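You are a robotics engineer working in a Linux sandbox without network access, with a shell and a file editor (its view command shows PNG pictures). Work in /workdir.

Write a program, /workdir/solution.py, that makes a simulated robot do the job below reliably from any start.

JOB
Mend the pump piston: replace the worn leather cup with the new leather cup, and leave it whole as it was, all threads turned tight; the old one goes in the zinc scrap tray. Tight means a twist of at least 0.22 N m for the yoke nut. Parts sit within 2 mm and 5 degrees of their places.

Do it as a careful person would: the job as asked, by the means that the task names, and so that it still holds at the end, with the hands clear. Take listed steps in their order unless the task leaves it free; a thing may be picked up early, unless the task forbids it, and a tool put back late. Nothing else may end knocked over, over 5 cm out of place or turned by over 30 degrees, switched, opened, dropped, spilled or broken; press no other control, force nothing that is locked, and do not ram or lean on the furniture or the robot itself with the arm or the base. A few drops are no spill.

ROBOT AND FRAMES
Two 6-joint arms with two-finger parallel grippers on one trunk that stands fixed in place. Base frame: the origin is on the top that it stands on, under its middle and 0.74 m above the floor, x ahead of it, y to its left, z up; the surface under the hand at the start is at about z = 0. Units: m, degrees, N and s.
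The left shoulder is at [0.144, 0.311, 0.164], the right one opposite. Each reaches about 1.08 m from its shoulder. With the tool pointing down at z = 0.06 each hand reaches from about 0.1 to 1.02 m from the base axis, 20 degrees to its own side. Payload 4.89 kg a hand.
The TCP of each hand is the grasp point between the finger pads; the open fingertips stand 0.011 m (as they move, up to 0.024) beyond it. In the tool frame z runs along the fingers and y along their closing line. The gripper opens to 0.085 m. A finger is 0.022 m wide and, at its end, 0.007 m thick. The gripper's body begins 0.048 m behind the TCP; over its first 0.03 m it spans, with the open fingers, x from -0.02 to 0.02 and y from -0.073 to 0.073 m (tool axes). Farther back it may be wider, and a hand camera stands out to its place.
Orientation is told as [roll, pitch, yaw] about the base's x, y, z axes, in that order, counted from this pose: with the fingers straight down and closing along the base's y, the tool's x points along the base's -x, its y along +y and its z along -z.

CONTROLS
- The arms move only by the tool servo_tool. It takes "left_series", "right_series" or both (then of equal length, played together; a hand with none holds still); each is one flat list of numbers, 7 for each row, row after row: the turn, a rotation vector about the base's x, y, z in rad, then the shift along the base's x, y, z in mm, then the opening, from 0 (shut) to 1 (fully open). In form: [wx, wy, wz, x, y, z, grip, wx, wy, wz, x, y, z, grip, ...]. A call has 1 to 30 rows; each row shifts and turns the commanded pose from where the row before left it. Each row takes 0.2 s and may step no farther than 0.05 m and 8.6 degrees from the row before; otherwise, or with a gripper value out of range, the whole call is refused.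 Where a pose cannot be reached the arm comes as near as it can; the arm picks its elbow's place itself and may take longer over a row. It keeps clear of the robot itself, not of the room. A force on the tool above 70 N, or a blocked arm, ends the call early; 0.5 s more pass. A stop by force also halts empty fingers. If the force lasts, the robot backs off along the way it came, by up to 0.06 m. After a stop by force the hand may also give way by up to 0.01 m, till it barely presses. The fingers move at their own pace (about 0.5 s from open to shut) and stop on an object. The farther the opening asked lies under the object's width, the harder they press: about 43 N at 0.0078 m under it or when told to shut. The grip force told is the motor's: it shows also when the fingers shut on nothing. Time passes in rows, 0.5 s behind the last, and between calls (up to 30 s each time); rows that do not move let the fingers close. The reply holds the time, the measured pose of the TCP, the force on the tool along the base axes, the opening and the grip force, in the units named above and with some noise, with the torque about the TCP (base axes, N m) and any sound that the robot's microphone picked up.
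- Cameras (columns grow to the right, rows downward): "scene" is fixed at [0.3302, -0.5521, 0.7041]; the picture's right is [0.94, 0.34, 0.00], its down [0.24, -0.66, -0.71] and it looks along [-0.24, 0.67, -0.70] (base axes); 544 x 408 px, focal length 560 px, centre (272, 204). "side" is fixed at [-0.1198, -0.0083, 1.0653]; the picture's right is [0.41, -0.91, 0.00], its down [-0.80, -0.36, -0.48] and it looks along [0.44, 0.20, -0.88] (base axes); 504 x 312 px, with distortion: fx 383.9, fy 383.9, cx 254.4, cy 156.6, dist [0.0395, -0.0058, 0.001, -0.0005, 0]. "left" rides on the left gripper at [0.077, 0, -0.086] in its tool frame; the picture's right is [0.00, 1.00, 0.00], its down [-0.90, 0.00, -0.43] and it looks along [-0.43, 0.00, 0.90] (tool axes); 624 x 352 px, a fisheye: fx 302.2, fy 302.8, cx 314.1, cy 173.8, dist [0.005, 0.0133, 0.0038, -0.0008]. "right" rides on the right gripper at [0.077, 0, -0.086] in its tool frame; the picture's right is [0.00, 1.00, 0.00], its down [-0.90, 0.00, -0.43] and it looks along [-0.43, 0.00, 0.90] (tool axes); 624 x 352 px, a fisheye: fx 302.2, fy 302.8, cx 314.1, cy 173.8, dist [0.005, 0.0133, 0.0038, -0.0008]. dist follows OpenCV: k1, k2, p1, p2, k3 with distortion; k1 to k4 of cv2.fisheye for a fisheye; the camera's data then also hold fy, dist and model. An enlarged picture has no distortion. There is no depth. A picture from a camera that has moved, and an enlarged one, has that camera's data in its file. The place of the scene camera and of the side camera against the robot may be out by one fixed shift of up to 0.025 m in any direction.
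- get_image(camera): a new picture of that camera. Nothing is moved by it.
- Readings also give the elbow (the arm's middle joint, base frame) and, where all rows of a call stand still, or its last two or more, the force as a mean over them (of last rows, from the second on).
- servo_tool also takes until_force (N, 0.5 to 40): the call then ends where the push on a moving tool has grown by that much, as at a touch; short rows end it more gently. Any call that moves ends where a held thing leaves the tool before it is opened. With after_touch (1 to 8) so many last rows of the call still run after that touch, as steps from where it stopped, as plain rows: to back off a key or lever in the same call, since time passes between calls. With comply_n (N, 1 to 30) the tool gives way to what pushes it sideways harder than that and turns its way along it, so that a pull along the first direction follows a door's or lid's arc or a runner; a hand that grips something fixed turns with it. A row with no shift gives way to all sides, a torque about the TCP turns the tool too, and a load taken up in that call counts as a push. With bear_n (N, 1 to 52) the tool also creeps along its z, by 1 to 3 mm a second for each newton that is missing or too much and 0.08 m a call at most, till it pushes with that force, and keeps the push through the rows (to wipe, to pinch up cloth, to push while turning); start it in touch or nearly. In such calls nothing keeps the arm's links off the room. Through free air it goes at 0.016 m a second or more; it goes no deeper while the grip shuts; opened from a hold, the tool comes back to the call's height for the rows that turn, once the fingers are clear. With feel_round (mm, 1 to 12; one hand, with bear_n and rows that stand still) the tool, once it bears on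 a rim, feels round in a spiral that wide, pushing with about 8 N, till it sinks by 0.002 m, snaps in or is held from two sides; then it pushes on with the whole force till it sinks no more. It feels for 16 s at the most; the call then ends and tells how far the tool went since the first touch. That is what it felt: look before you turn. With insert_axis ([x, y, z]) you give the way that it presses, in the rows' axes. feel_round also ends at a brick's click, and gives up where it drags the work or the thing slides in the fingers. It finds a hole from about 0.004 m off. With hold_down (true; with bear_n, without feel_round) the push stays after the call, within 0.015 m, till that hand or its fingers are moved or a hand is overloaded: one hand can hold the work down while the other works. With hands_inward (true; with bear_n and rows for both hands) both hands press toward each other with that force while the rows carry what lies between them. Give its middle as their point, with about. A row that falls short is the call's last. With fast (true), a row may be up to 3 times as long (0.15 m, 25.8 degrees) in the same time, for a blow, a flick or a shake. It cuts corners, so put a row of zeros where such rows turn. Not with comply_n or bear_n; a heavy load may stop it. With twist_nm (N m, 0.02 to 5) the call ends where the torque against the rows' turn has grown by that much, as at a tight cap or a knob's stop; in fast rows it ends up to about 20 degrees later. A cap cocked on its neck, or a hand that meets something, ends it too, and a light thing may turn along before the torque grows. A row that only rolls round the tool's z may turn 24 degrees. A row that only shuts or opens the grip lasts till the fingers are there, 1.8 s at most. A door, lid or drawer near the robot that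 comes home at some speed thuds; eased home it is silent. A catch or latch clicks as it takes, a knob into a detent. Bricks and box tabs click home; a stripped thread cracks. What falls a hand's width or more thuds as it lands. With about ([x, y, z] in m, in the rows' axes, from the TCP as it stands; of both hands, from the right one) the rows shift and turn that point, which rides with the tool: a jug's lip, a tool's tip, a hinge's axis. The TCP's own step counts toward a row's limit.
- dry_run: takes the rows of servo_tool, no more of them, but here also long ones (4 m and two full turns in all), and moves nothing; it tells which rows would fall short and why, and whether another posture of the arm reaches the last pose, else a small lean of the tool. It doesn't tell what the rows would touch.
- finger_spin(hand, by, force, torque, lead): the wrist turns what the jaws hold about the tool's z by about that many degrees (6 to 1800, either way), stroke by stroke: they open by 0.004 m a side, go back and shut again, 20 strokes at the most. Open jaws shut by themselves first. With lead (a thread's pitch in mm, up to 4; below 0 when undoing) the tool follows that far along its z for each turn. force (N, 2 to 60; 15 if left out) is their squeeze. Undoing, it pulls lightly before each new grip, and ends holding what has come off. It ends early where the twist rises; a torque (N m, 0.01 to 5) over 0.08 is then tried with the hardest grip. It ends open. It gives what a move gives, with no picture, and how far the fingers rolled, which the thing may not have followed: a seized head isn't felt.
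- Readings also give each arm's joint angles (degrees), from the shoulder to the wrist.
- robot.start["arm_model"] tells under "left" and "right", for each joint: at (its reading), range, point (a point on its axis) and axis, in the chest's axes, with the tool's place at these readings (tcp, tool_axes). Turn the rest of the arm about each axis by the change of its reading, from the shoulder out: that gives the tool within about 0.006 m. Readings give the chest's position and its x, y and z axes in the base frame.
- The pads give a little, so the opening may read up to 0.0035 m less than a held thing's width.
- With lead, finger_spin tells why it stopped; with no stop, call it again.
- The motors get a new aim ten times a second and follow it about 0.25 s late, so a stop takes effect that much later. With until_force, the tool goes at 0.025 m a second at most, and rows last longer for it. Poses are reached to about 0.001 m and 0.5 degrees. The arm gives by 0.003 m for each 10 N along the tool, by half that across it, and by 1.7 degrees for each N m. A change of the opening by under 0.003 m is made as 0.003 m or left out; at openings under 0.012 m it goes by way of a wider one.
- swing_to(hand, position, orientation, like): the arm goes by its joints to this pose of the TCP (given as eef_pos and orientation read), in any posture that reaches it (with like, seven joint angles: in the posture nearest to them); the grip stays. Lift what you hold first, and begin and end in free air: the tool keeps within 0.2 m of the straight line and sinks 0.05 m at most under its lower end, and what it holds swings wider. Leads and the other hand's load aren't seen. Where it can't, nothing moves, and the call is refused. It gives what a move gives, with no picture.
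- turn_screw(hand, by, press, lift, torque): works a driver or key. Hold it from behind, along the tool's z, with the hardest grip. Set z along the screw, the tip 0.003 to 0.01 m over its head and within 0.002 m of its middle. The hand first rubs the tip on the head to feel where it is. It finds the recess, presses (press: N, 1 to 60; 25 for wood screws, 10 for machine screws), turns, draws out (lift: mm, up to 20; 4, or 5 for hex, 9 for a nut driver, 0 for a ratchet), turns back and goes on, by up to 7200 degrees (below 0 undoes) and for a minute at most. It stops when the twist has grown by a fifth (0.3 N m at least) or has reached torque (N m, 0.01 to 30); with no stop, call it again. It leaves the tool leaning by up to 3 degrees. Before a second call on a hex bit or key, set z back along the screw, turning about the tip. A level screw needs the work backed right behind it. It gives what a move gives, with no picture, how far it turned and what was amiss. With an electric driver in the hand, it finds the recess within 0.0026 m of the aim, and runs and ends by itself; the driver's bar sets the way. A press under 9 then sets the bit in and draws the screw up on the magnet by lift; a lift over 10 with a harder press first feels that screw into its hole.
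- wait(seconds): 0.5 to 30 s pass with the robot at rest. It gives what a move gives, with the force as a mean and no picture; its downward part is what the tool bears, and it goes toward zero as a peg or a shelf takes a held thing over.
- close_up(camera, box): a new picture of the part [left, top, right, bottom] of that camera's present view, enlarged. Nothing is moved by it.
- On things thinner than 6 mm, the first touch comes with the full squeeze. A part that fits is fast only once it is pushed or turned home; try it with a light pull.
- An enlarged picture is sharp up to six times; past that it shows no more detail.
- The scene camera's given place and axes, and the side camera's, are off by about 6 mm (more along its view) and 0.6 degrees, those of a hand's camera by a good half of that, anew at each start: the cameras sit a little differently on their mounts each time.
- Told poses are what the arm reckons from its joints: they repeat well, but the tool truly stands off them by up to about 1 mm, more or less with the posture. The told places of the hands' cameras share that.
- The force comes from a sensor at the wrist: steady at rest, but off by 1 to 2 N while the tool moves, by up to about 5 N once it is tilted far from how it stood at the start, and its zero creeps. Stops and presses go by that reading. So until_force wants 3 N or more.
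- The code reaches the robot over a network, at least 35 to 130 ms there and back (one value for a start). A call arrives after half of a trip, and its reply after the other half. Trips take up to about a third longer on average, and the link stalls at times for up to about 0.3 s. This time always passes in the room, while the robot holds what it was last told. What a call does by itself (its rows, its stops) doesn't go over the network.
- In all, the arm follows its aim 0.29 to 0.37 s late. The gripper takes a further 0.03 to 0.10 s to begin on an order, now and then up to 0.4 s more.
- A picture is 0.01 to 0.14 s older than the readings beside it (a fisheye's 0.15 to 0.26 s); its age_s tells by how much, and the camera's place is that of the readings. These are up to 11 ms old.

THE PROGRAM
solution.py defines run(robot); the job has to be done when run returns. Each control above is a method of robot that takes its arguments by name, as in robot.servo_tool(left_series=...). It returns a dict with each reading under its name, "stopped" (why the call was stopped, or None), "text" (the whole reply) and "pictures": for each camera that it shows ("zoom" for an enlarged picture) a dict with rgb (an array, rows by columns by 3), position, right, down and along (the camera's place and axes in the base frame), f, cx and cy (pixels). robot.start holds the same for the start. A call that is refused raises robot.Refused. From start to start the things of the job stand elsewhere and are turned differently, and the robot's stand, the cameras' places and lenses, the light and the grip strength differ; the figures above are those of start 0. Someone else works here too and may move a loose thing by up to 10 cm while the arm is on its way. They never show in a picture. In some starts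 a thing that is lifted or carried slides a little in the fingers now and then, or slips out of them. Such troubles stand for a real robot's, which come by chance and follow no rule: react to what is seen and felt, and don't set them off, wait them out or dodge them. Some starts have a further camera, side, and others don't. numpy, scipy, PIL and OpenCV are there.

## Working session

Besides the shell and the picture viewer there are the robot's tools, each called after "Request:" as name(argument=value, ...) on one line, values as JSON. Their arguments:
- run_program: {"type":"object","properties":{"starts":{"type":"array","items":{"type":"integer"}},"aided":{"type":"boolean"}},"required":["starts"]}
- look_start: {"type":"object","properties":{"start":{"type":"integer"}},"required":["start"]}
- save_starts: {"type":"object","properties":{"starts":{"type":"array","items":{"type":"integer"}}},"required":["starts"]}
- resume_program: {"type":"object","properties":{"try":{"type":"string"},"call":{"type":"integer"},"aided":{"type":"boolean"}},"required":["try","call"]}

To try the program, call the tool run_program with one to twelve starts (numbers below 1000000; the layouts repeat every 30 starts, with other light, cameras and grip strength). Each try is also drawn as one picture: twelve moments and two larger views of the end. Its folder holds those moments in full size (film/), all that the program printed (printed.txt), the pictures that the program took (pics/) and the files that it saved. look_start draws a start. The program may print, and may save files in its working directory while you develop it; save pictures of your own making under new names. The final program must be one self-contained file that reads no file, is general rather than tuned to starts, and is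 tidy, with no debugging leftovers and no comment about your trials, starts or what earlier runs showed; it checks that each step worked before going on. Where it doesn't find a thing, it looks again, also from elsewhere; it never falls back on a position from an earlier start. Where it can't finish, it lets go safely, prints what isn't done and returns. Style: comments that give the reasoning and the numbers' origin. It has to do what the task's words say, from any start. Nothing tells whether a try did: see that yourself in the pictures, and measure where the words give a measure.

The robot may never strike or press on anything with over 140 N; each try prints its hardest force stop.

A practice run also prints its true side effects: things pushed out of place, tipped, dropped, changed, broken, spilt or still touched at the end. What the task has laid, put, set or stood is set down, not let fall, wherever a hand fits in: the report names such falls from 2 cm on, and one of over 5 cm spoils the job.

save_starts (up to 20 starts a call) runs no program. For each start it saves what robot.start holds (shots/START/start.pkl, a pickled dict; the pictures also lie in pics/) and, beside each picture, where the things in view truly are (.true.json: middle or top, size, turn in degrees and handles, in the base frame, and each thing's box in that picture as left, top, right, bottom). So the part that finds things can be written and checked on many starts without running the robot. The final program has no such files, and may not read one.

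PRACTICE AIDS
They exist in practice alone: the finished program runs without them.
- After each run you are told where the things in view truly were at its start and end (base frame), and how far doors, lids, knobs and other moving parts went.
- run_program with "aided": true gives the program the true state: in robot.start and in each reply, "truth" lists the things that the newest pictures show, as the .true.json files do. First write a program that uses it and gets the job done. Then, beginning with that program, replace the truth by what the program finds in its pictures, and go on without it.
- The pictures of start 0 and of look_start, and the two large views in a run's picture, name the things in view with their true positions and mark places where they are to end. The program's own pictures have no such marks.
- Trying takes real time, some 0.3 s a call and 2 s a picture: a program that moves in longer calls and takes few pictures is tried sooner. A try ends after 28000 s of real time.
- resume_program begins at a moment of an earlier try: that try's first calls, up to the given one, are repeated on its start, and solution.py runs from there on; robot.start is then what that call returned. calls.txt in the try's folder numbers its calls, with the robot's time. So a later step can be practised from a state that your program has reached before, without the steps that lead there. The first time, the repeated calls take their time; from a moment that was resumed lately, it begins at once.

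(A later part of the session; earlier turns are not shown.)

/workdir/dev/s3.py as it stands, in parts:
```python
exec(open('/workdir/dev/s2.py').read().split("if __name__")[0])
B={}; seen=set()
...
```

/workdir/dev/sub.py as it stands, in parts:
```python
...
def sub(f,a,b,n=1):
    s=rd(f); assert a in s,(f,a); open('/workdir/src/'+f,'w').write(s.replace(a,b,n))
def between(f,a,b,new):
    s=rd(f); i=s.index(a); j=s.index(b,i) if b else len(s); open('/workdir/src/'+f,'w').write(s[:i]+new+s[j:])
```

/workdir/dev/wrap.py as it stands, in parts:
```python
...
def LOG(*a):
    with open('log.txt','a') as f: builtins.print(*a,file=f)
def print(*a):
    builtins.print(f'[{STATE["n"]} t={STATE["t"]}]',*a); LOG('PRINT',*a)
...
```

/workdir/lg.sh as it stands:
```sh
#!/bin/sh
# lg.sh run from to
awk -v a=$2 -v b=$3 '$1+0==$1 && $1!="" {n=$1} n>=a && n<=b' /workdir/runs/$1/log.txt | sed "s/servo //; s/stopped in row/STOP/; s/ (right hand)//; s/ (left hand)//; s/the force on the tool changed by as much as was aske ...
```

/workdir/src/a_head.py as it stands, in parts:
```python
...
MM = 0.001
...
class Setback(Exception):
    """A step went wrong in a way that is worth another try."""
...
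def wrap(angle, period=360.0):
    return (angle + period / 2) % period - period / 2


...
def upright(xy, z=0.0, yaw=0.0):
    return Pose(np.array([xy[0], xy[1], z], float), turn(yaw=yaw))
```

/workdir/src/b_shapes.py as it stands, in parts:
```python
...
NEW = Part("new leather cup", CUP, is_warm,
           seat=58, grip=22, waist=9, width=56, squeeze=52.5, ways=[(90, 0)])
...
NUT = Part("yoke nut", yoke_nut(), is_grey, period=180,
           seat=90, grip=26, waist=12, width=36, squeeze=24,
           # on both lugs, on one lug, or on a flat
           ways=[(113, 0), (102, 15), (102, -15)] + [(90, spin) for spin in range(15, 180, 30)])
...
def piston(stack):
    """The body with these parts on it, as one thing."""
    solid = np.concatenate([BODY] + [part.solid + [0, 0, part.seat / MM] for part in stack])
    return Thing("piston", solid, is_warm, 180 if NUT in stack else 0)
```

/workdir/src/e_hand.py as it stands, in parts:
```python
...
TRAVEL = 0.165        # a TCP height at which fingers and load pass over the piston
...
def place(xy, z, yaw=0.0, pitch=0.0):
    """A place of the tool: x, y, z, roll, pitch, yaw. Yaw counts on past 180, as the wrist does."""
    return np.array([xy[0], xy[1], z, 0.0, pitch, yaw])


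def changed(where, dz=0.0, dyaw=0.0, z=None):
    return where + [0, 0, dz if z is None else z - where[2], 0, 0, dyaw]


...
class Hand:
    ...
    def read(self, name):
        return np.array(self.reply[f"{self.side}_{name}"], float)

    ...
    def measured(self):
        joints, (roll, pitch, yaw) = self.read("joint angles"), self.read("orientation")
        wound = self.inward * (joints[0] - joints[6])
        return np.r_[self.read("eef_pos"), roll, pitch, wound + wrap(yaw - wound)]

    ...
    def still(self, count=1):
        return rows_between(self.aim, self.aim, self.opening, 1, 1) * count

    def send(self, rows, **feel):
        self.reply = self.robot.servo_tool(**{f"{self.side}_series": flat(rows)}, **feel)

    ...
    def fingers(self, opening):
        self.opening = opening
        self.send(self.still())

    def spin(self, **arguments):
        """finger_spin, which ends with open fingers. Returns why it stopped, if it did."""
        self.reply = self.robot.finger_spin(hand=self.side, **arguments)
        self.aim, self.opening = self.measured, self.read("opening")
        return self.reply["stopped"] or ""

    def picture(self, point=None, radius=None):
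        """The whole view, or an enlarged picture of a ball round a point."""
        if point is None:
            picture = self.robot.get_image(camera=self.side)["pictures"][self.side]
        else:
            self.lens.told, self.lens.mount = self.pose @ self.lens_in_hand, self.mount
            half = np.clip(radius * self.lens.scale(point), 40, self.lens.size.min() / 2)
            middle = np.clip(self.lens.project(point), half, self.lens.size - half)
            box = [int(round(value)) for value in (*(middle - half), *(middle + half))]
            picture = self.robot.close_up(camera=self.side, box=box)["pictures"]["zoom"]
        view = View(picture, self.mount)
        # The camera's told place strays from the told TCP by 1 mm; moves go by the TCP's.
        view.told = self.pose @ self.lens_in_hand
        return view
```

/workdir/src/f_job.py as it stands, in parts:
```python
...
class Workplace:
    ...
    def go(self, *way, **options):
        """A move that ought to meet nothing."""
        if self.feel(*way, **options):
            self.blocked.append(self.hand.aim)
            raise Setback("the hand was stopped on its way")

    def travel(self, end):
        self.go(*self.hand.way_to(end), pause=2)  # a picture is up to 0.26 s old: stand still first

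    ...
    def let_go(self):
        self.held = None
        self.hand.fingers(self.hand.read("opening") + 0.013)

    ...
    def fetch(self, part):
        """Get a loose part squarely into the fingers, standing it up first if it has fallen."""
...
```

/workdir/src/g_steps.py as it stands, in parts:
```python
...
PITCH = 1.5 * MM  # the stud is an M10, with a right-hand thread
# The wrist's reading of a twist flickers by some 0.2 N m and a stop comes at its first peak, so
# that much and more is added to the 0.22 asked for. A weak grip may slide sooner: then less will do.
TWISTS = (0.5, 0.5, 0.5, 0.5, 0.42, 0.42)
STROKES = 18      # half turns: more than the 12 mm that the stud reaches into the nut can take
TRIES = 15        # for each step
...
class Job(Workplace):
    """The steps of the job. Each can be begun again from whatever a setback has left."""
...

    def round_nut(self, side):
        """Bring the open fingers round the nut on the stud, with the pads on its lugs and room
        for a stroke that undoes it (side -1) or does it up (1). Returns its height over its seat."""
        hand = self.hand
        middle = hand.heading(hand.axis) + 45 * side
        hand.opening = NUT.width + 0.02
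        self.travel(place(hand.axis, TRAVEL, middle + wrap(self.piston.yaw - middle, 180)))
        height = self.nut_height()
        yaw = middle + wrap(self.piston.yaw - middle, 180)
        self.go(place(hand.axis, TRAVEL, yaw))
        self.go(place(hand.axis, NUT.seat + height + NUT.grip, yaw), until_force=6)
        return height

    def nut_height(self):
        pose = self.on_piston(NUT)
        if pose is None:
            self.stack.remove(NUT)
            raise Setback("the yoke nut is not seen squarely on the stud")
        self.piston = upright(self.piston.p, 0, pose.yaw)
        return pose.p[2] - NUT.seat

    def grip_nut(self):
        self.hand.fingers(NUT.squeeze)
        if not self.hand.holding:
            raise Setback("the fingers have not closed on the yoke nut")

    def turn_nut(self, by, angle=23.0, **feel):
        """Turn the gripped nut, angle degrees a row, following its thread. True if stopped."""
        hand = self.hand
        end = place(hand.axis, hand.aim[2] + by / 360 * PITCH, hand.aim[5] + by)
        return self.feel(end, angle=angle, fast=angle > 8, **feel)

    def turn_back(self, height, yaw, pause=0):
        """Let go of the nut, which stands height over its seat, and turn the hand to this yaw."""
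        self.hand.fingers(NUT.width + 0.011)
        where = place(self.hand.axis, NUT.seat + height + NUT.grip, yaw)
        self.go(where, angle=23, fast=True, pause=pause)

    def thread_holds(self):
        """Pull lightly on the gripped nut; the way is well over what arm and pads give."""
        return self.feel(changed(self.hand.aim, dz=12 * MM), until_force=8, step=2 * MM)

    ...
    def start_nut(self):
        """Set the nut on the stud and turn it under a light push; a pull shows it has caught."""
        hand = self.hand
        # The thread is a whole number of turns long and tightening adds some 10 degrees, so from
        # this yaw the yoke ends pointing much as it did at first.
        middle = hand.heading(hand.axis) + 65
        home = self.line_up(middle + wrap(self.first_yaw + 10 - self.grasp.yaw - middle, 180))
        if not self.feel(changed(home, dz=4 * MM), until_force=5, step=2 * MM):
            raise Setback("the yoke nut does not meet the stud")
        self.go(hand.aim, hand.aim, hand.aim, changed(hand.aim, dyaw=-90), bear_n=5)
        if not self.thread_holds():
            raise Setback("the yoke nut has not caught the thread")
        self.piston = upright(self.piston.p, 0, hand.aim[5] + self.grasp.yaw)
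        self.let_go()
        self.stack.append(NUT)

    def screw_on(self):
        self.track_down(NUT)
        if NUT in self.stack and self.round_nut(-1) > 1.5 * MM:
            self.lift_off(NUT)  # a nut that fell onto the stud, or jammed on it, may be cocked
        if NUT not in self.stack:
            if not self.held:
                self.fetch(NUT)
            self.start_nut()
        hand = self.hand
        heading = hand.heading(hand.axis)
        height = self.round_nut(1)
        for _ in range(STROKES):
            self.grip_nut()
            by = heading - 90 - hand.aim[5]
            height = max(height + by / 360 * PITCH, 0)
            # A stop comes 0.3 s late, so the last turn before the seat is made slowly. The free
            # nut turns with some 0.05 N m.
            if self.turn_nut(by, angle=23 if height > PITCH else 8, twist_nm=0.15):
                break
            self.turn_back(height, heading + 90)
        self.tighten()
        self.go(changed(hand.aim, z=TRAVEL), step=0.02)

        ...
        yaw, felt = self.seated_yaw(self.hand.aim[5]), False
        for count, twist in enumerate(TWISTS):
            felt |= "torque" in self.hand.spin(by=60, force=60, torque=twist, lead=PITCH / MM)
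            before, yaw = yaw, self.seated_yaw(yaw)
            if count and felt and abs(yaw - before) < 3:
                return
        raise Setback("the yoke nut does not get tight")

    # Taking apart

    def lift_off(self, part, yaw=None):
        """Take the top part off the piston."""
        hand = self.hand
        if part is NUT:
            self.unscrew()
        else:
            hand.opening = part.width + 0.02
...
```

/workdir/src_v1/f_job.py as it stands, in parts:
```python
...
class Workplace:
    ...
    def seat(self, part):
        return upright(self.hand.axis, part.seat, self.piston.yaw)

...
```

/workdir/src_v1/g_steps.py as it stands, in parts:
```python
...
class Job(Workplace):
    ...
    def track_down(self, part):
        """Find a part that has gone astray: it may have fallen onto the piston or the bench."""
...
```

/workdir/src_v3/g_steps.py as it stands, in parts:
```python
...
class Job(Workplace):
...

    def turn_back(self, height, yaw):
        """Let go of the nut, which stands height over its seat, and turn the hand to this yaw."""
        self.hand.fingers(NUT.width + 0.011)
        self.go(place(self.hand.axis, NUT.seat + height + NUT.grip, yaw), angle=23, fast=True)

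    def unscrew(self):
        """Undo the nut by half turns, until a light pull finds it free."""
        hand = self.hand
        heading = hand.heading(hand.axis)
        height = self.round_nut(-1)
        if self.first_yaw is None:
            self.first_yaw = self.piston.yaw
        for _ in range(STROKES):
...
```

```bash
cd /workdir; cat src/c_vision.py src/d_find.py
```

```text
# ---------------------------------------------------------------------------------------------
# Pictures
# ---------------------------------------------------------------------------------------------

DIRECTIONS = 12  # edge directions told apart when searching


class View:
    """A picture and its camera. mount is the camera's true pose in the frame told for it."""

    def __init__(self, picture, mount):
        self.rgb = np.asarray(picture["rgb"], np.float32)
        axes = np.stack([picture[key] for key in ("right", "down", "along")], axis=1)
        self.told = Pose(np.asarray(picture["position"], float), axes)
        self.mount = mount
        self.focal = np.array([picture["f"], picture.get("fy", picture["f"])])
        self.centre = np.array([picture["cx"], picture["cy"]]) - 0.5
        self.fisheye = picture["dist"] if picture.get("model") == "fisheye" else None
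        self.size = np.array(self.rgb.shape[1::-1])
        self.maps = {}

    @property
    def camera(self):
        return self.told @ self.mount

    def bent(self, angle):
        """The fisheye's image radius, in focal lengths, of a ray at this angle (rad)."""
        return angle * (1 + sum(k * angle ** (2 * i + 2) for i, k in enumerate(self.fisheye)))

    def project(self, points, mount=None):
        camera = self.camera if mount is None else self.told @ mount
        q = (points - camera.p) @ camera.axes
        if self.fisheye is None:
            return q[..., :2] / np.maximum(q[..., 2:], MM) * self.focal + self.centre
        angle = np.arctan2(np.linalg.norm(q[..., :2], axis=-1, keepdims=True), q[..., 2:])
        return unit(q[..., :2]) * self.bent(np.minimum(angle, 1.6)) * self.focal + self.centre

    def on_plane(self, pixels, z):
        """Where the rays through these pixels meet the level z."""
        q = (pixels - self.centre) / self.focal
        if self.fisheye is not None:
            angles = np.linspace(0, 1.5, 300)
            radius = np.linalg.norm(q, axis=-1, keepdims=True)
            q = unit(q) * np.tan(np.interp(radius, self.bent(angles), angles))
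        camera = self.camera
        rays = q @ camera.axes[:, :2].T + camera.axes[:, 2]
        return camera.p + rays * (z - camera.p[2]) / np.minimum(rays[..., 2:], -1e-3)

    def scale(self, point):
        """Pixels per metre at this point."""
        return self.focal[0] / np.linalg.norm(point - self.camera.p)

    def inside(self, pixels, margin=0):
        return ((pixels >= margin) & (pixels <= self.size - 1 - margin)).all(-1)

    def lookup(self, image, pixels, *layer):
        """The values of an image (or of layers of it) at the pixels; zero outside the picture."""
        u, v = np.moveaxis(np.clip(np.rint(pixels), 0, self.size - 1).astype(int), -1, 0)
        return image[(*layer, v, u)] * self.inside(pixels)

    def outline(self, pose, points, tangents):
        """A model's edge points in the picture, and the edges' normals there."""
        pixels = self.project(pose.apply(points))
        along = unit(self.project(pose.apply(points + 0.1 * MM * tangents)) - pixels)
        return pixels, np.c_[-along[:, 1], along[:, 0]]

    def edge_maps(self, reach):
        """Per direction, how clearly (0 to 1) an edge runs within reach pixels of each pixel."""
        if reach not in self.maps:
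            blur = max(0.7, 0.4 * reach)
            image = cv2.GaussianBlur(np.log(self.rgb + 20), (0, 0), blur)
            dv, du = np.gradient(image * (blur + 0.7), axis=(0, 1))
            uu, uv, vv = (du * du).sum(2), (du * dv).sum(2), (dv * dv).sum(2)
            disc = cv2.getStructuringElement(cv2.MORPH_ELLIPSE, (reach // 2 * 2 + 1,) * 2)
            maps = []
            for angle in np.arange(DIRECTIONS) * 2 * np.pi / DIRECTIONS:
                # Signed agreement with the direction; steps of under some 7 % in brightness fade.
                agree = ((uu - vv) * np.cos(angle) + 2 * uv * np.sin(angle)) / (uu + vv + 0.06 ** 2)
                spread = cv2.dilate(np.maximum(agree, 0).astype(np.float32) ** 2, disc)
                maps.append(cv2.GaussianBlur(spread, (0, 0), blur))
            self.maps[reach] = np.array(maps)
        return self.maps[reach]

    def covered(self, shape, pose):
        """The pixels that the model covers."""
        mask = np.zeros(self.rgb.shape[:2], np.uint8)
        for quad in np.rint(self.project(pose.apply(shape.quads))).astype(np.int32):
            cv2.fillConvexPoly(mask, quad, 1)
        return mask > 0


def grid(radius, step, first=(1, 0, 0), second=(0, 1, 0)):
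    """Shifts that fill a disc, level unless two other directions are given."""
    n = int(np.ceil(radius / step))
    a, b = np.mgrid[-n:n + 1, -n:n + 1].reshape(2, -1) * step
    keep = np.hypot(a, b) <= radius + step / 2
    return np.outer(a[keep], first) + np.outer(b[keep], second)


def search(view, shape, poses, shifts, step):
    """Slide the model from each pose by all the shifts; returns (score, pose), the best first."""
    scale = view.scale(poses[0].apply(shape.middle))
    maps = view.edge_maps(int(np.clip(round(step * scale), 1, 12)))
    found = []
    for pose in poses:
        points, tangents = shape.edges(pose, view.camera.p, 120)
        _, normals = view.outline(pose, points, tangents)
        angle = np.arctan2(normals[:, 1], normals[:, 0])
        layer = np.rint(angle * DIRECTIONS / np.pi).astype(int) % DIRECTIONS
        scores = view.lookup(maps, view.project(pose.apply(points) + shifts[:, None]), layer).mean(1)
        best = scores.argmax()
        found.append((scores[best], Pose(pose.p + shifts[best], pose.axes)))
    return sorted(found, key=lambda item: -item[0])


def nearest_edges(view, pixels, normals, reach):
    """For each point, how far along its normal the picture's edge lies, and how clear it is."""
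    offsets = np.arange(-np.ceil(reach) - 1.5, np.ceil(reach) + 1.6, 0.5)
    line = pixels[:, None] + offsets[:, None] * normals[:, None]
    sideways = (normals[:, ::-1] * [1, -1])[:, None]
    profile = np.mean([cv2.remap(view.rgb, (line + k * sideways).astype(np.float32), None,
                                 cv2.INTER_LINEAR, borderMode=cv2.BORDER_REPLICATE)
                       for k in (-2, -1, 0, 1, 2)], axis=0)
    slope = np.linalg.norm(ndimage.gaussian_filter1d(profile, 2.0, 1, 1, mode="nearest"), axis=2)
    contrast = slope / (profile.mean(2) + 20)
    before, here, after = slope[:, :-2], slope[:, 1:-1], slope[:, 2:]
    # 0.02 per half pixel is a few times the slope that grain and wood figure give.
    clear = (contrast ** 2 / (contrast ** 2 + 0.02 ** 2))[:, 1:-1] * ((here > before) & (here >= after))
    best = (clear * np.exp(-0.5 * (offsets[1:-1] / reach) ** 2)).argmax(1)
    before, here, after, clear = (a[np.arange(len(best)), best] for a in (before, here, after, clear))
    peak = np.clip(0.25 * (after - before) / np.maximum(2 * here - before - after, 1e-6), -0.25, 0.25)
    return offsets[best + 1] + peak, clear * view.inside(pixels, 2)


Fit = namedtuple("Fit", "support pose")


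def refine(views, shape, pose, slack, mount_slack=(0, 0)):
    """Pull the model's edges onto those in the pictures, by robust least squares.

    slack says how uncertain the pose is: x, y, z in mm, then turns about these axes. With
    mount_slack (mm, degrees) the views' common camera mount is corrected too. The result's
    support is the share of the model's edges that the pictures confirm.
    """
    sigma = np.r_[slack, np.repeat(mount_slack, 3)] * np.tile(np.repeat([MM, np.pi / 180], 3), 2)
    free = np.flatnonzero(sigma)
    start, first_mount = pose, views[0].mount
    x = np.zeros(12)

    def pixels_at(view, points, x):
        return view.project(start.nudged(x[:6]).apply(points), first_mount.nudged(x[6:]))

    for reach in np.array([2.0, 1.5, 1.2, 0.9, 0.7, 0.5, 0.5]) * max(MM, shape.radius / 50):
        rows, misses, weights, hits = [], [], [], []
        for view in views:
            points, tangents = shape.edges(pose, view.camera.p)
            pixels, normals = view.outline(pose, points, tangents)
            span = max(2.0, reach * view.scale(pose.apply(shape.middle)))
            miss, clear = nearest_edges(view, pixels, normals, span)
            slopes = [((pixels_at(view, points, x + 1e-5 * np.eye(12)[i]) - pixels) * normals).sum(1)
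                      for i in free]
            rows.append(np.transpose(slopes) * sigma[free] / 1e-5 / span)
            misses.append(miss / span)
            weights.append(clear)
            hits.append(clear * (np.abs(miss) < 0.7 * span))
        rows, misses, weights = map(np.concatenate, (rows, misses, weights))
        step = np.zeros(len(free))
        for _ in range(4):
            weighted = rows.T * (4 * weights / (1 + (2 * (misses - rows @ step)) ** 2) ** 2)
            step = np.linalg.solve(weighted @ rows + np.eye(len(free)),
                                   weighted @ misses - x[free] / sigma[free])
        x[free] += step * sigma[free]
        pose = start.nudged(x[:6])
        for view in views:
            view.mount = first_mount.nudged(x[6:])
    return Fit(float(np.concatenate(hits).mean()), pose)


# A right fit has a support of 0.7 to 0.95, a fit on something else rarely more than 0.5.
SURE = 0.6


def best_fit(view, shape, poses, shifts, step, slack, spin=False, tries=3):
    """Search, and refine the likeliest results. spin: the turn about its own axis shows."""
    fits = [refine([view], shape, pose, slack)
            for _, pose in search(view, shape, poses, shifts, step)[:tries]]
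    # Spin and distance hang on few and small edges: go over them again once the rest fits.
    pose = max(fits, key=lambda fit: fit.support).pose
    spun = [pose @ upright((0, 0), 0, yaw) for yaw in (range(-90, 90, 3) if spin else [0])]
    fits = [refine([view], shape, pose, slack)
            for _, pose in search(view, shape, spun, np.zeros((1, 3)), MM / 2)[:2]]
    return max(fits, key=lambda fit: fit.support)


def layers(view, point, shifts, heights):
    """The level shifts, repeated at these heights along the line of sight to a point."""
    ray = view.camera.p - point
    return np.concatenate([shifts + ray * height / ray[2] for height in heights])


def match(view, thing, pose, radius, depth=0.0):
    """The best fit of a thing within radius of a pose, and within depth of its height.

    An upright thing may have any yaw; one that has fallen over must lie much as the pose says.
    """
    step = max(MM, thing.radius / 40)
    if radius > 20 * step:  # narrow it down first
        coarse = radius / 20
        pose = search(view, thing.shape, thing.turns(pose), grid(radius, coarse), coarse)[0][1]
        radius = 2 * coarse
    heights = np.linspace(-depth, depth, 1 + 2 * round(depth / (5 * MM)))
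    shifts = layers(view, pose.apply(thing.shape.middle), grid(radius, step), heights)
    if pose.tilt > 0.1:
        return best_fit(view, thing.shape, [pose], shifts, step, (3, 3, 3, 5, 5, 5), thing.period)
    slack = (3, 3, 0.5 + depth / MM, 0, 0, 5 if thing.period else 0)
    return best_fit(view, thing.shape, thing.turns(pose), shifts, step, slack, thing.period)


def match_fallen(view, part, point, top=0.0):
    """The best fit of a part near the line of sight to a point: lying on the bench, or, if top
    is given, any way up on or against something that high."""
    if top:  # 240 directions of its axis, spread over a ball by the golden angle: 13 degrees apart
        tilts = np.degrees(np.arccos(np.linspace(1, -1, 240)))
        ways = [(tilt, 137.5 * i, spin) for i, tilt in enumerate(tilts)
                for spin in range(0, part.period or 1, 30)]
        slack = (5, 5, 15, 10, 10, 10)
    else:
        ways = [(tilt, bearing, spin) for tilt, spin in part.ways
                for bearing in range(0, 360 if tilt % 180 else part.period or 1, 10)]
        slack = (5, 5, 1, 2, 2, 10)
    ray = view.camera.p - point
    spot = (point + ray * (0.02 - point[2]) / ray[2]) * [1, 1, 0]
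    poses = [part.shape.resting(turn(0, tilt, bearing) @ turn(yaw=spin), spot)
             for tilt, bearing, spin in ways]
    shifts = layers(view, point, grid(0.026, 2 * MM), np.arange(0, top + MM, 0.02))
    return best_fit(view, part.shape, poses, shifts, 2 * MM, slack, part.period, 16)


def tint(rgb, bench):
    """Warmth (red against blue) and lightness as log ratios to the bench's colour.

    The bench stands in for a grey card, which takes out the camera's cast and brightness.
    """
    ratio = np.log((rgb + 10.0) / (bench + 10.0))
    return ratio[..., 0] - ratio[..., 2], ratio.mean(-1)


def has_colour(view, thing, pose):
    """Whether what stands on the bench at this pose has the thing's colour."""
    mask = view.covered(thing.shape, pose)
    return mask.any() and thing.colour(*tint(np.median(view.rgb[mask], axis=0),
                                             np.median(view.rgb[~mask], axis=0)))


class Overhead(View):
    """A wide picture, redrawn as if the camera had looked straight down.

    It always shows the same patch of bench, all that both hands could work on, at the same scale.
    """

    LEFT, TOP, PIXEL, SIZE = -0.1, 0.55, 1.25 * MM, (600, 880)

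    def __init__(self, view):
        x, y, z = view.camera.p
        super().__init__({"rgb": np.zeros((*self.SIZE[::-1], 3)), "position": (x, y, z),
                          "right": (1, 0, 0), "down": (0, -1, 0), "along": (0, 0, -1),
                          "f": z / self.PIXEL, "cx": (x - self.LEFT) / self.PIXEL,
                          "cy": (self.TOP - y) / self.PIXEL}, ORIGIN)
        self.ground = self.on_plane(np.indices(self.SIZE).T, 0)
        source = view.project(self.ground).astype(np.float32)
        self.shown = view.inside(source)
        self.rgb = cv2.remap(view.rgb, source, None, cv2.INTER_LINEAR,
                             borderMode=cv2.BORDER_REPLICATE)
        # Between the arms' feet most of what shows is bare bench.
        between = (np.abs(self.ground[..., :2] - [0.2, 0]) < [0.15, 0.3]).all(-1)
        self.bench = np.median(self.rgb[between], axis=0)
        self.warmth, self.lightness = tint(cv2.medianBlur(self.rgb, 5), self.bench)
        # The limits take in the wood's figure and soft shadows, but not white paper.
        self.bare = (self.shown & (np.abs(self.warmth) < 0.16)
                     & (self.lightness > -0.6) & (self.lightness < 0.35))

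    def peaks(self, evidence, height, least):
        """The points at this height where part-sized patches of evidence lie, the largest first."""
        evidence = (evidence * self.shown).astype(np.float32)
        while True:
            _, mass, _, pixel = cv2.minMaxLoc(cv2.GaussianBlur(evidence, (0, 0), 0.014 / self.PIXEL))
            if mass < least:
                return
            yield self.on_plane(np.array(pixel), height)
            cv2.circle(evidence, pixel, round(NEW.radius / self.PIXEL), 0, cv2.FILLED)

    def near(self, solids, margin):
        """The pixels within a margin of these solids, given as (shape, pose)."""
        covered = np.any([self.covered(shape, pose) for shape, pose in solids], axis=0)
        return ndimage.distance_transform_edt(~covered) * self.PIXEL <= margin

    def change(self, earlier):
        """How clearly (0 to 1) each pixel differs from an earlier picture from this place."""
        now, then = (cv2.GaussianBlur(np.log(view.rgb / view.bench + 0.25), (0, 0), 1)
                     for view in (self, earlier))
        # The two may be shifted by 2 pixels, and differ by 5 % in grain and soft shadow.
        square = np.ones((5, 5))
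        excess = np.maximum(now - cv2.dilate(then, square), cv2.erode(then, square) - now).max(-1)
        return np.clip((excess - 0.05) / 0.1, 0, 1)

    def guesses(self, thing):
        """Poses at which the thing may stand upright on the bench, the likeliest first."""
        if thing is TRAY:  # it has much the bench's colour, so its outline is sought everywhere
            places, radius, step = self.ground[56::112, 88::112].reshape(-1, 3), 0.1, 5 * MM
        else:  # patches of its colour that stand out from their surroundings
            local = cv2.medianBlur(self.rgb.astype(np.uint8), 81).astype(np.float32)
            contrast = np.minimum(np.hypot(*tint(self.rgb, local)) / 0.25, 1) ** 2
            evidence = contrast * thing.colour(self.warmth, self.lightness)
            places = islice(self.peaks(evidence, thing.shape.middle[2], 0.01), 24)
            radius, step = 0.024, 1.5 * MM
        found = [search(self, thing.shape, thing.turns(upright(place)), grid(radius, step), step)[0]
                 for place in places]
        return [pose for _, pose in sorted(found, key=lambda item: -item[0])]


class Room:
    """The free space over the bench, from its bare pixels and from solids as (shape, pose)."""

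    CELL = 3 * Overhead.PIXEL

    def __init__(self, bare, solids):
        # The opening drops the planks' seams. Of the other things no height is known: they are
        # taken to rise from their outline as the leaning leaflet does, up to its 0.27 m.
        clutter = ndimage.binary_opening(~bare, np.ones((4, 4)))[::3, ::3]
        inward = ndimage.distance_transform_edt(clutter) * self.CELL
        self.outward = ndimage.distance_transform_edt(~clutter) * self.CELL
        heights = clutter * np.minimum(0.03 + 1.5 * inward, 0.27)
        for shape, pose in solids:
            for quad in pose.apply(shape.quads):
                corners = np.rint(self.cells(quad)[:, 1::-1]).astype(np.int32)
                patch = cv2.fillConvexPoly(np.zeros_like(heights), corners, quad[:, 2].max())
                heights = np.maximum(heights, patch)
        free = (np.arange(90) + 0.5) * self.CELL > heights[..., None]
        self.distance = (ndimage.distance_transform_edt(free) - 0.5) * self.CELL

    def cells(self, points):
        x, y, z = points.T
        return np.c_[Overhead.TOP - y, x - Overhead.LEFT, z - self.CELL / 2] / self.CELL

    def at(self, points):
        """The distance from each point to the nearest thing on the bench."""
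        return ndimage.map_coordinates(self.distance, self.cells(points).T, order=1, mode="nearest")

    def beside(self, points):
        """As seen from above, each point's distance to the nearest thing of unknown shape."""
        return ndimage.map_coordinates(self.outward, self.cells(points).T[:2], order=1, mode="nearest")
```

```bash
cd /workdir; cat runs/040_start47/printed.txt | cut -c1-1800; ./lg.sh 038_start47 440 492 170 | grep -v "has_colour\|close_up" | tail -60
```

```text
[598 t=918.6] start nut -177.6 hand 2.0 | h2.0 n-177.8 [10, 11, -8, -9] | h1.6 n-177.9 [21, 17, 16, 16] | h1.3 n-178.2 [27, 26, 6, 3] | h1.1 n-178.1 [35, 3, -3, 5] | h0.5 n-178.5 [51, 50, 46, 23] | h0.2 n-178.6 [14, 60, 57, 56] | h-0.1 n-178.5 [65, 34, 32, 33] | h-0.4 n-178.7 [46, 38, 39, 39] | h-1.0 n-179.0 [54, 27, 24, 21] | h-1.5 n-179.2 [62, 55, 54, 77] | h-1.9 n-179.6 [58, 55, 53, 79] | h-2.3 n-179.7 [45, 39, 37, 35] | h-2.8 n-179.9 [61, 58, 55, 52] | h-3.2 n179.7 [62, 85, 81, 81] | h-3.6 n179.5 [61, 57, 37, 35] | h-5.4 n175.4 [-6, -10, 5, -9] end 175.2
[788 t=1105.8] start nut 175.1 hand -5.4 | h-5.3 n175.4 [23, 22, 23, 23] | h-4.9 n175.6 [-9, -22, -20, -19] | h-4.6 n175.7 [-14, -11, -10, -24] | h-4.4 n175.6 [-31, -14, -12, -13] | h-3.9 n175.8 [-31, -34, -31, -30] | h-3.5 n175.9 [-46, -48, -45, -43] | h-3.1 n176.2 [-46, -44, -40, -45] | h-2.7 n176.5 [-52, -65, -56, -53] | h-2.0 n177.0 [-67, -59, -52, -49] | h-1.8 n177.3 [-51, -50, -50, -48] | h-1.2 n177.6 [-61, -59, -56, -56] | h-0.6 n178.4 [-43, -40, -41, -43] | h-0.0 n179.1 [-49, -44, -38, -31] | h0.3 n179.5 [-47, -43, -44, -42] | h1.2 n-179.6 [-41, -38, -33, -32] | h1.8 n-179.2 [-31, -28, -28, -26] | h2.1 n-178.8 [-43, -41, -40, -37] | h2.6 n-178.3 [-40, -35, -31, -33] | h3.0 n-178.0 [-44, -40, -36, -38] | h3.6 n-177.1 [-31, -25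, -22, -21] | h4.5 n-176.0 [-3, 2, -7, 1] | h4.9 n-175.5 [-14, -10, -7, -3] | h5.1 n-175.3 [-22, -27, -25, -17] | h6.1 n-174.3 [-18, -1, -9, 1] | h6.6 n-173.6 [-2, -2, -3, 2] | h7.1 n-173.1 [-4, -7, 4, -5] | h7.5 n-172.6 [0, 0, -5, 1] | h7.9 n-172.3 [-3, -3, -9, -3] | h8.5 n-171.6 [-4, -5, -1, -7] | h9.0 n-171.2 [-5, -3, 4, -4] end -170.9
[978 t=1296.1] start nut -170.9 hand 8.5 | h8.4 n-171.6 [2, 1, -9, -7] | h7.9 n-172.1 [-5, -3, 2, -2] | h6.8 n-173.4 [-10, 4, 4, -13] | h6.3 n-173.9 [3, 3, -2, -9] | h5.8 n-174.3 [-9, -5, -7, 4] | h4.9 n-175.3 [2, -2, 3, 1] | h4.4 n-176.0 [-12, -6, 4, 0] | h4.0 n-175.9 [30, 26, 27, 23] | h3.1 n-176.7 [8, 21, 15, -5] | h2.3 n-177.3 [13, 8, 28, 26] | h1.9 n-177.1 [57, 52, 20, 50] | h1.5 n-177.4 [58, 58, 55, 28] | h0.9 n-177.8 [29, 22, 21, 39] | h0.3 n-177.9 [51, 46, 45, 22] | h-0.3 n-178.5 [52, 47, 46, 78] | h-0.9 n-178.6 [100, 96, 94, 71] | h-1.8 n-178.7 [100, 88, 83, 81] | h-2.2 n-179.0 [38, 67, 63, 63] | h-3.1 n-179.2 [94, 86, 36, 35] | h-3.5 n-179.5 [98, 93, 91, 82] | h-4.4 n-179.9 [109, 72, 68, 65] | h-5.4 n-179.9 [58, 56, 48, 41] | h-6.1 n179.6 [39, 34, 29, 34] | h-6.7 n179.6 [89, 85, 80, 81] | h-7.3 n179.4 [84, 83, 59, 57] | h-8.0 n179.3 [63, 64, 58, 58] | h-8.7 n179.1 [72, 71, 69, 66] | h-9.5 n179.0 [66, 83, 60, 58] | h-10.2 n178.9 [84, 82, 76, 75] | h-11.0 n178.6 [86, 42, 37, 35] end 178.5
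cpu 53 robot 1296.1
447 l t=705.1 1 [0.0,0.0,0.0] g47  -> [199.9,0.1,120.5] [0.1,-0.1,-145.2] F [0.5,-0.3,-1.2] T -0.01 47.2 0.1
448 l t=707.5 8 [-0.0,-0.0,0.2] g47 {'fast': True} -> [200.1,-0.2,120.7] [0.0,-0.1,35.0] F [0.2,-0.3,-1.3] T 0.0 47.2 0.0
449 l t=708.5 1 [0.0,0.0,0.0] g24  -> [199.9,0.1,120.6] [0.1,-0.1,35.0] F [-0.6,1.4,-0.9] T -0.01 36.0 43.1
450 l t=710.9 8 [-0.1,0.1,-0.7] g24 {'fast': True,'twist_nm': 0.15} -> [199.8,-0.1,119.8] [0.0,0.1,-145.2] F [-0.1,0.2,-1.0] T 0.04 36.0 43.2
451 l t=712.0 1 [0.0,0.0,0.0] g47  -> [200.7,-0.7,120.1] [0.0,0.1,-145.2] F [-0.1,-0.2,-1.6] T 0.0 47.2 0.0
452 l t=714.3 8 [-0.0,0.0,0.2] g47 {'fast': True} -> [200.0,-0.2,119.8] [0.2,0.1,34.9] F [0.2,-0.1,-1.3] T -0.01 47.2 0.0
453 l t=715.5 1 [0.0,0.0,0.0] g24  -> [199.8,-0.0,119.8] [0.3,0.1,34.9] F [-0.7,1.2,-1.2] T 0.0 36.0 42.7
454 l t=717.9 8 [-0.1,0.1,-0.7] g24 {'fast': True,'twist_nm': 0.15} -> [199.7,0.2,119.0] [0.2,0.0,-144.9] F [0.0,0.0,-1.2] T 0.03 36.0 43.0
455 l t=719.0 1 [0.0,0.0,0.0] g47  -> [199.8,0.2,119.0] [0.1,0.0,-144.9] F [-0.1,-0.1,-1.0] T -0.01 47.2 0.1
456 l t=721.3 8 [0.0,-0.0,0.2] g47 {'fast': True} -> [199.9,0.1,118.9] [0.0,0.0,35.0] F [0.1,-0.1,-1.4] T -0.01 47.2 0.1
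457 l t=722.4 1 [0.0,0.0,0.0] g24  -> [199.8,0.2,119.2] [0.1,0.0,35.0] F [-0.3,0.5,-1.3] T 0.0 36.0 42.5
458 l t=724.6 8 [-0.0,-0.0,-0.7] g24 {'fast': True,'twist_nm': 0.15} -> [199.7,0.1,118.5] [0.0,0.0,-144.8] F [0.1,-0.1,-1.3] T 0.04 36.0 42.6
459 l t=725.7 1 [0.0,0.0,0.0] g47  -> [199.7,0.1,118.5] [0.0,0.0,-144.8] F [0.1,-0.2,-1.2] T 0.01 47.2 0.1
460 l t=728.0 8 [0.0,-0.0,0.2] g47 {'fast': True} -> [200.3,-0.0,118.1] [-0.1,0.0,35.2] F [0.1,-0.1,-1.2] T 0.0 47.2 0.1
461 l t=729.1 1 [0.0,0.0,0.0] g24  -> [200.1,0.3,118.1] [0.0,0.0,35.1] F [-0.9,1.6,-1.2] T -0.01 36.0 42.8
462 l t=731.8 8 [-0.1,0.0,-0.8] g24 {'fast': True,'twist_nm': 0.15} -> [199.7,-0.1,117.3] [0.0,-0.1,-144.8] F [1.5,-2.5,-1.3] T 0.05 36.0 42.8
463 l t=732.8 1 [0.0,0.0,0.0] g47  -> [200.5,-0.7,117.4] [-0.1,-0.1,-144.8] F [-0.2,0.3,-1.4] T -0.01 47.2 0.1
464 l t=735.1 8 [0.0,0.0,0.2] g47 {'fast': True} -> [200.3,-0.4,117.7] [-0.2,0.1,35.2] F [0.0,-0.2,-1.2] T 0.0 47.2 0.1
465 l t=736.2 1 [0.0,0.0,0.0] g24  -> [200.1,0.2,117.2] [0.0,0.1,35.2] F [-0.9,1.5,-1.2] T -0.03 36.0 42.7
466 l t=741.5 23 [-0.1,0.1,-0.8] g24 {'fast': False,'twist_nm': 0.15} -> [199.8,-0.1,116.5] [-0.1,0.0,-145.1] F [1.6,-1.7,-1.2] T 0.03 36.0 42.5
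467 l t=742.6 1 [0.0,0.0,0.0] g47  -> [200.6,-0.4,117.7] [-0.1,0.0,-145.1] F [-0.1,-0.1,-1.4] T -0.01 47.2 0.0
468 l t=744.8 8 [-0.0,0.0,0.2] g47 {'fast': True} -> [200.6,-0.4,117.4] [0.1,0.0,35.3] F [0.0,-0.1,-1.5] T 0.0 47.2 0.0
469 l t=745.9 1 [0.0,0.0,0.0] g24  -> [200.1,0.0,117.1] [0.0,-0.1,35.3] F [-3.4,5.6,2.7] T 0.03 36.0 43.4
470 l t=751.2 23 [-0.2,0.1,-0.8] g24 {'fast': False,'twist_nm': 0.15} -> [199.7,-0.1,116.5] [-0.1,0.0,-145.0] F [0.3,0.0,-1.0] T 0.02 36.0 42.8
471 l t=752.3 1 [0.0,0.0,0.0] g47  -> [199.7,-0.1,117.7] [-0.1,0.0,-145.0] F [0.0,0.0,-1.6] T -0.01 47.2 0.0
472 l t=754.6 8 [0.0,0.0,-0.0] g47 {'fast': True} -> [200.2,-0.3,117.1] [0.1,0.0,35.1] F [-0.3,-0.1,-1.4] T -0.01 47.2 0.1
473 l t=755.6 1 [0.0,0.0,0.0] g24  -> [199.9,0.2,117.0] [0.2,0.0,35.1] F [-3.0,4.2,1.5] T -0.01 36.0 42.9
474 l t=757.0 23 [-0.1,0.1,-0.8] g24 {'fast': False,'twist_nm': 0.15} -> [199.7,0.2,117.0] [-0.1,0.3,16.8] F [-1.4,1.5,1.6] T -0.06 36.0 43.1 STOP 4: the torque grew by t
475 l t=758.7 1 [0.0,0.0,0.0] g47  -> [199.7,0.2,117.0] [0.0,0.3,16.9] F [0.2,0.2,-1.3] T -0.01 47.2 0.1
476 l t=760.0 3 [0.0,-0.2,-1.0] g47 {'fast': True} -> [199.8,-0.0,116.2] [0.4,-0.1,16.9] F [0.0,-0.2,-1.2] T -0.01 47.2 0.1
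## on_piston yoke nut
477 P81  left [211,135,428,352]
      TRUE yoke nut [0.2,0.0,0.11] -70.0 0 [0.09,0.13]
    best_fit 0.89 [199.8,0.1,90.0] [-0.1,0.4,-159.7] tilt 0 n18
478 finge l t=775.2 1 [0,0,0] g0 {'by': 60,'force': 60,'torque': 0.5,'lead': 1.5} -> [199.9,0.1,116.3] [-0.1,-0.2,-3.4] F [0.4,0.0,-1.5] T -0.01 54.0 0.1 fingers rolled: 
479 l t=776.5 1 [0.0,0.0,0.0] g47  -> [199.9,0.1,116.2] [-0.1,-0.2,-3.4] F [0.2,0.3,-1.1] T -0.02 46.8 0.2
480 l t=777.9 4 [-0.2,-0.1,-0.3] g47 {'fast': True} -> [199.9,0.1,116.1] [0.2,0.1,20.3] F [0.3,0.0,-1.2] T 0.0 46.8 0.1
## on_piston yoke nut
481 P82  left [211,135,428,352]
      TRUE yoke nut [0.2,0.0,0.11] -84.0 0 [0.09,0.13]
    best_fit 0.88 [199.9,0.2,89.4] [-0.4,-0.4,-174.3] tilt 1 n18
482 finge l t=792.0 1 [0,0,0] g0 {'by': 60,'force': 60,'torque': 0.5,'lead': 1.5} -> [199.9,0.1,116.3] [0.1,-0.1,13.4] F [0.2,0.3,-1.4] T -0.01 54.0 0.0 fingers rolled: 0
483 l t=793.1 1 [0.0,0.0,0.0] g47  -> [199.8,0.1,116.2] [0.1,-0.1,13.4] F [0.2,0.3,-1.2] T -0.01 46.8 0.0
484 l t=794.4 3 [-0.2,-0.1,-0.3] g47 {'fast': True} -> [199.9,0.2,116.2] [-0.3,0.2,5.7] F [0.1,0.0,-1.6] T 0.0 46.8 0.1
## on_piston yoke nut
485 P83  left [210,135,428,352]
      TRUE yoke nut [0.2,0.0,0.11] -88.0 0 [0.09,0.13]
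    best_fit 0.89 [199.9,0.0,89.8] [-0.3,0.3,-177.4] tilt 0 n18
486 finge l t=808.4 1 [0,0,0] g0 {'by': 60,'force': 60,'torque': 0.5,'lead': 1.5} -> [200.3,0.1,116.0] [-0.1,0.2,3.0] F [0.0,-0.1,-1.6] T -0.02 54.4 0.0 fingers rolled: 0
487 l t=809.2 1 [0.0,0.0,0.0] g47  -> [200.3,0.1,115.9] [-0.1,0.2,3.0] F [0.0,0.2,-1.4] T -0.02 47.2 0.0
488 l t=810.5 3 [-0.6,-0.1,-0.0] g47 {'fast': True} -> [200.3,0.1,115.9] [-0.1,0.2,2.5] F [0.1,0.1,-1.5] T -0.01 47.2 0.0
## on_piston yoke nut
489 P84  left [210,134,428,352]
    best_fit 0.90 [199.7,-0.0,90.1] [-0.1,0.7,-177.7] tilt 1 n18
490 l t=812.5 3 [0.0,0.0,49.0] g47  -> [199.9,0.3,164.8] [-0.2,0.2,2.5] F [0.0,0.0,-1.7] T -0.01 47.2 0.1
#### STEP g after call 490
## check_tray
## find scrap tray
491 dry left every row is in reach
492 l t=816.1 14 [100.1,49.9,215.0] g85  -> [300.2,50.1,379.4] [0.0,20.1,0.2] F [-1.2,-0.3,-1.4] T -0.03 85.2 0.1
```

```bash
cd /workdir; cat > /tmp/e.py <<'EOF'
import sys; sys.path.insert(0,'/workdir/dev')
from sub import *
g='g_steps.py'
between(g,"# The wrist's reading of a twist flickers","STROKES = 18",
'''LUGS = 14 * MM    # this much over their usual height the pads lie on the nut's flat lugs
# 0.22 N m is asked for. Under load the wrist's reading flickers by some 0.2 N m, so that much and
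# half as much again is added.
TIGHT = 0.55
''')
between(g,"    def round_nut(self, side):","    def nut_height(self):",
'''    def round_nut(self, side, higher=0.0):
        """Bring the open fingers round the nut on the stud, in line with its lugs and with room
        for a stroke that undoes it (side -1) or does it up (1). Returns its height over its seat."""
        hand = self.hand
        middle = hand.heading(hand.axis) + 45 * side
        hand.opening = NUT.width + 0.02
        self.travel(place(hand.axis, TRAVEL, middle + wrap(self.piston.yaw - middle, 180)))
        height = self.nut_height()
        yaw = middle + wrap(self.piston.yaw - middle, 180)
        self.go(place(hand.axis, TRAVEL, yaw))
        self.go(place(hand.axis, NUT.seat + height + NUT.grip + higher, yaw), until_force=6)
        return height

''')
between(g,"    def turn_back(self, height, yaw, pause=0):","    def thread_holds(self):",
'''    def turn_back(self, height, yaw):
        """Let go of the nut, which stands height over its seat, and turn the hand to this yaw."""
        self.hand.fingers(NUT.width + 0.011)
        self.go(place(self.hand.axis, NUT.seat + height + NUT.grip, yaw), angle=23, fast=True)

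    def leave_nut(self):
        """Let go of the nut, note how it points, and lift the hand clear."""
        self.piston = upright(self.piston.p, 0, self.hand.aim[5])
        self.let_go()
        self.go(changed(self.hand.aim, z=TRAVEL), step=0.02, pause=2)

''')
sub(g,'''        self.piston = upright(self.piston.p, 0, hand.aim[5] + self.grasp.yaw)
        self.let_go()
        self.stack.append(NUT)
''','''        self.stack.append(NUT)
        self.leave_nut()
''')
between(g,"    def screw_on(self):","    # Taking apart",
'''    def run_down(self):
        """Turn the nut by half turns until it meets the ring."""
        hand = self.hand
        heading = hand.heading(hand.axis)
        height = self.round_nut(1)
        for _ in range(STROKES):
            self.grip_nut()
            by = heading - 90 - hand.aim[5]
            height = max(height + by / 360 * PITCH, 0)
            # A stop comes 0.3 s late, so the last turn before the seat is made slowly. The free
            # nut turns with some 0.05 N m.
            if self.turn_nut(by, angle=23 if height > PITCH else 8, twist_nm=0.15):
                break
            self.turn_back(height, heading + 90)
        self.leave_nut()

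    def twist(self):
        """The wrist's reading of the torque that does the nut up, as a mean of three."""
        readings = []
        for _ in range(3):
            self.hand.send(self.hand.still(2))
            readings.append(self.hand.read("wrist_torque")[2])
        return np.mean(readings)

    def pull_tight(self):
        """Turn the nut slowly until it bears, then degree by degree, for a quarter turn at most.
        Tells whether it has withstood the full twist through three such steps."""
        hand = self.hand
        zero, twists, end = self.twist(), [0, 0], hand.aim[5] - 90
        self.grip_nut()
        while hand.aim[5] > end + 2:
            twists.append(self.twist() - zero)
            if np.mean(twists[-3:]) > TIGHT:
                return True
            if max(twists[-3:]) > 0.15:
                self.turn_nut(-1)
            else:
                self.turn_nut(end - hand.aim[5], angle=1.5, twist_nm=0.2)
        return False

    def tighten(self):
        """Tighten the nut by its lugs: pads on the corners of its body would roll round them."""
        for _ in range(4):
            if self.round_nut(1, LUGS) > 1.2 * MM:
                break
            tight = self.pull_tight()
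            self.leave_nut()
            if tight and self.nut_height() < 1.2 * MM:
                return
        raise Setback("the yoke nut does not get tight on its seat")

    def screw_on(self):
        self.track_down(NUT)
        if NUT in self.stack and self.round_nut(-1) > 1.5 * MM:
            self.lift_off(NUT)  # a nut that fell onto the stud, or jammed on it, may be cocked
        if NUT not in self.stack:
            if not self.held:
                self.fetch(NUT)
            self.start_nut()
        self.run_down()
        self.tighten()

''')
between('e_hand.py',"    def spin(self, **arguments):","    def picture(self","")
EOF
python /tmp/e.py
cat > dev/epi.py <<'EOF'

def loosen_test(self):
    h=self.hand; self.round_nut(-1,0.014); y0=self.piston.yaw
    z=self.twist(); self.grip_nut(); ts=[]
    for i in range(18):
        self.turn_nut(0.8); ts.append(round(-(self.twist()-z)*100))
    self.leave_nut(); self.nut_height(); print('loosen',ts,round(y0,1),round(self.piston.yaw,1))
_wd=Job.withdraw
def _wd2(self):
    if NUT in self.stack and NEW in self.stack:
        LOG('#### EPILOGUE'); loosen_test(self)
    _wd(self)
Job.withdraw=_wd2
EOF
cat >> dev/wrap.py <<'EOF'
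_pt=Job.pull_tight
def _pt2(self):
    out=[]; tw=self.twist
    def t():
        v=tw(); out.append(f'{self.hand.measured[5]:.1f}:{v*100:.0f}'); return v
    self.twist=t
    try: return _pt(self)
    finally: del self.twist; print('tight',' '.join(out))
Job.pull_tight=_pt2
EOF
python dev/resume.py 038_start13 390 > dev/r.py; ./mk.sh dev/epi.py dev/r.py; grep -n "STEP" runs/038_start13/log.txt
```

```text
1697 solution.py
1:#### STEP get_ready after call 0
75:#### STEP take_off after call 47
231:#### STEP take_off after call 159
266:#### STEP g after call 179
562:#### STEP g after call 323
642:#### STEP g after call 370
679:#### STEP g after call 390
864:#### STEP g after call 519
```

Request:
resume_program(try="038_start13", call=390, aided=true)

```text
start 13: the program did not end by itself; ended at 11646 s after 9361 calls; force stops 4, the hardest at 93 N; side effects: pp yoke is still touched; picture: runs/041_start13/film.png
truly, at the start (base frame, m): new leather cup middle [0.321, 0.194, 0.009], turned -160.0 degrees; spreader ring middle [0.3, 0.05, 0.076], turned -90.0 degrees; yoke nut middle [0.3, 0.05, 0.11], turned -90.0 degrees; worn leather cup middle [0.3, 0.05, 0.067], turned -90.0 degrees; scrap top [0.3, -0.2, 0.004], turned -90.0 degrees; leaflet middle [0.534, 0.045, 0.133], turned -90.0 degrees; tool box lid middle [0.619, 0.5, 0.167], turned to -0.0 degrees (shut 0.0, open 105.0); oil can middle [0.52, -0.31, 0.093], turned -75.0 degrees; tool box middle [0.62, 0.5, 0.062], turned -92.0 degrees; zinc scrap tray middle [0.3, -0.2, 0.011], turned -90.0 degrees; pipe wrench middle [0.43, 0.52, 0.015], turned -84.0 degrees
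truly, at the end (base frame, m): new leather cup middle [0.3, 0.05, 0.067], turned -160.0 degrees; spreader ring middle [0.3, 0.05, 0.076], turned -90.0 degrees; yoke nut middle [0.3, 0.05, 0.11], turned 82.0 degrees; worn leather cup middle [0.3, -0.201, 0.013], turned 6.0 degrees; scrap top [0.3, -0.2, 0.004], turned -90.0 degrees; leaflet middle [0.534, 0.045, 0.133], turned -90.0 degrees; zinc scrap tray middle [0.3, -0.2, 0.011], turned -90.0 degrees
truly, parts that move: tool box lid turns from 0 (shut) to 105 (open) degrees: -0 at the start, -0 to -0 on the way, -0 at the end
:7 170.7:11 170.5:3 170.5:7 170.5:3 170.4:6 170.4:10 170.4:9 170.5:5 170.5:6 170.5:6 170.5:12 170.6:12 170.6:5 170.5:2 170.5:2 170.5:7 170.5:5 170.5:6 170.5:9 170.5:10 170.5:8 170.5:7 170.5:7 170.5:0 170.5:12 170.5:6 170.5:7 170.4:1 170.5:1 170.5:1 170.5:8 170.5:6 170.5:12 170.4:7 170.5:13 170.4:0 170.4:4 170.3:8 170.3:12 170.3:20 170.4:10 170.4:4 170.3:9 170.4:5 170.4:18 170.4:7 170.4:14 170.3:-1 170.4:6 170.4:12 170.4:2 170.4:10 170.4:13 170.4:4 170.5:3 170.5:11 170.4:7 170.4:7 170.2:6 170.3:1 170.3:9 170.3:4 170.4:10 170.3:-1 170.3:14 170.3:3 170.3:14 170.3:8 170.4:5 170.3:2 170.3:1 170.3:7 170.2:9 170.3:5 170.1:6 170.2:7 170.2:14 170.2:8 170.2:4 170.1:7 170.1:3 170.1:9 170.0:6 170.0:15 170.1:4 170.0:8 170.0:4 170.0:15 170.1:10 170.0:-1 170.1:5 170.1:13 170.1:6 170.1:16 170.1:7 170.0:7 170.0:10 170.0:10 170.0:5 170.0:4 170.0:4 170.0:6 170.1:10 170.1:9 170.1:6 170.1:7 170.1:6 170.1:7 170.0:12 170.0:12 170.1:4 170.0:10 170.0:9 170.0:11 170.0:5 169.9:0 170.0:2 169.9:-2 169.9:8 170.0:11 169.8:-1 169.8:12 169.8:8 169.9:14 169.8:-1 169.7:1 169.8:14 169.7:2 169.7:8 169.8:6 169.8:5 169.7:8 169.6:9 169.6:10 169.5:5 169.5:4 169.4:1 169.4:11 169.4:7 169.4:4 169.4:11 169.4:5 169.4:8 169.3:7 169.3:4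 169.3:5 169.3:11 169.4:8 169.4:3 169.4:4 169.3:2 169.4:17 169.4:5 169.5:7 169.5:2 169.3:4 169.4:9 169.4:20 169.4:1 169.4:2 169.3:-3 169.3:13 169.4:13 169.2:13 169.2:9 169.1:2 169.2:9 169.2:15 169.1:6 169.1:14 168.9:15 168.9:7 169.0:17 169.0:9 169.0:8 169.0:16 168.8:10 168.8:10 168.8:11 168.8:8 168.8:6 168.7:11 168.7:1 168.6:10 168.5:14 168.5:9 168.5:11 168.4:5 168.5:10 168.5:8 168.5:11 168.4:9 168.4:6 168.5:13 168.5:4 168.4:1 168.5:11 168.5:5 168.6:10 168.5:7 168.5:7 168.5:9 168.3:10 168.3:1 168.3:6 168.2:9 168.2:3 168.2:7 168.2:6 168.1:10 168.1:3 168.2:5 168.2:5 168.1:7 168.1:6 168.1:5 168.0:4 167.8:8 167.9:7 167.9:11 167.8:4 167.7:7 167.8:6 167.8:1 167.7:1 167.6:9 167.7:4 167.6:7 167.6:10 167.6:11 167.6:9 167.5:1 167.4:16 167.4:11 167.3:4 167.2:9 167.1:4 167.1:14 167.0:2 167.0:10 166.9:3 166.9:2 166.9:3 166.8:9 166.7:-1 166.6:5 166.5:10 166.3:2 166.2:8 166.1:2 166.0:2 165.7:-3 165.5:4 165.9:34 165.2:26 165.1:13 164.4:12 164.1:12 154.7:15 145.6:15 138.2:16 131.2:17 125.3:18 119.8:17 115.5:16 111.9:12 108.6:14 105.2:15 101.9:13 99.6:13 97.1:14 96.0:13 94.6:12 92.9:13 91.9:13 90.8:13 90.3:13 89.2:13 88.7:14 88.3:15 87.8:15 87.4:15 87.4:14 87.2:12 87.0:13 86.9:12 86.8:15 86.5:14 86.4:13 86.2:15 86.1:15
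[9377 t=11209.1] Setback: the yoke nut does not get tight on its seat.
```

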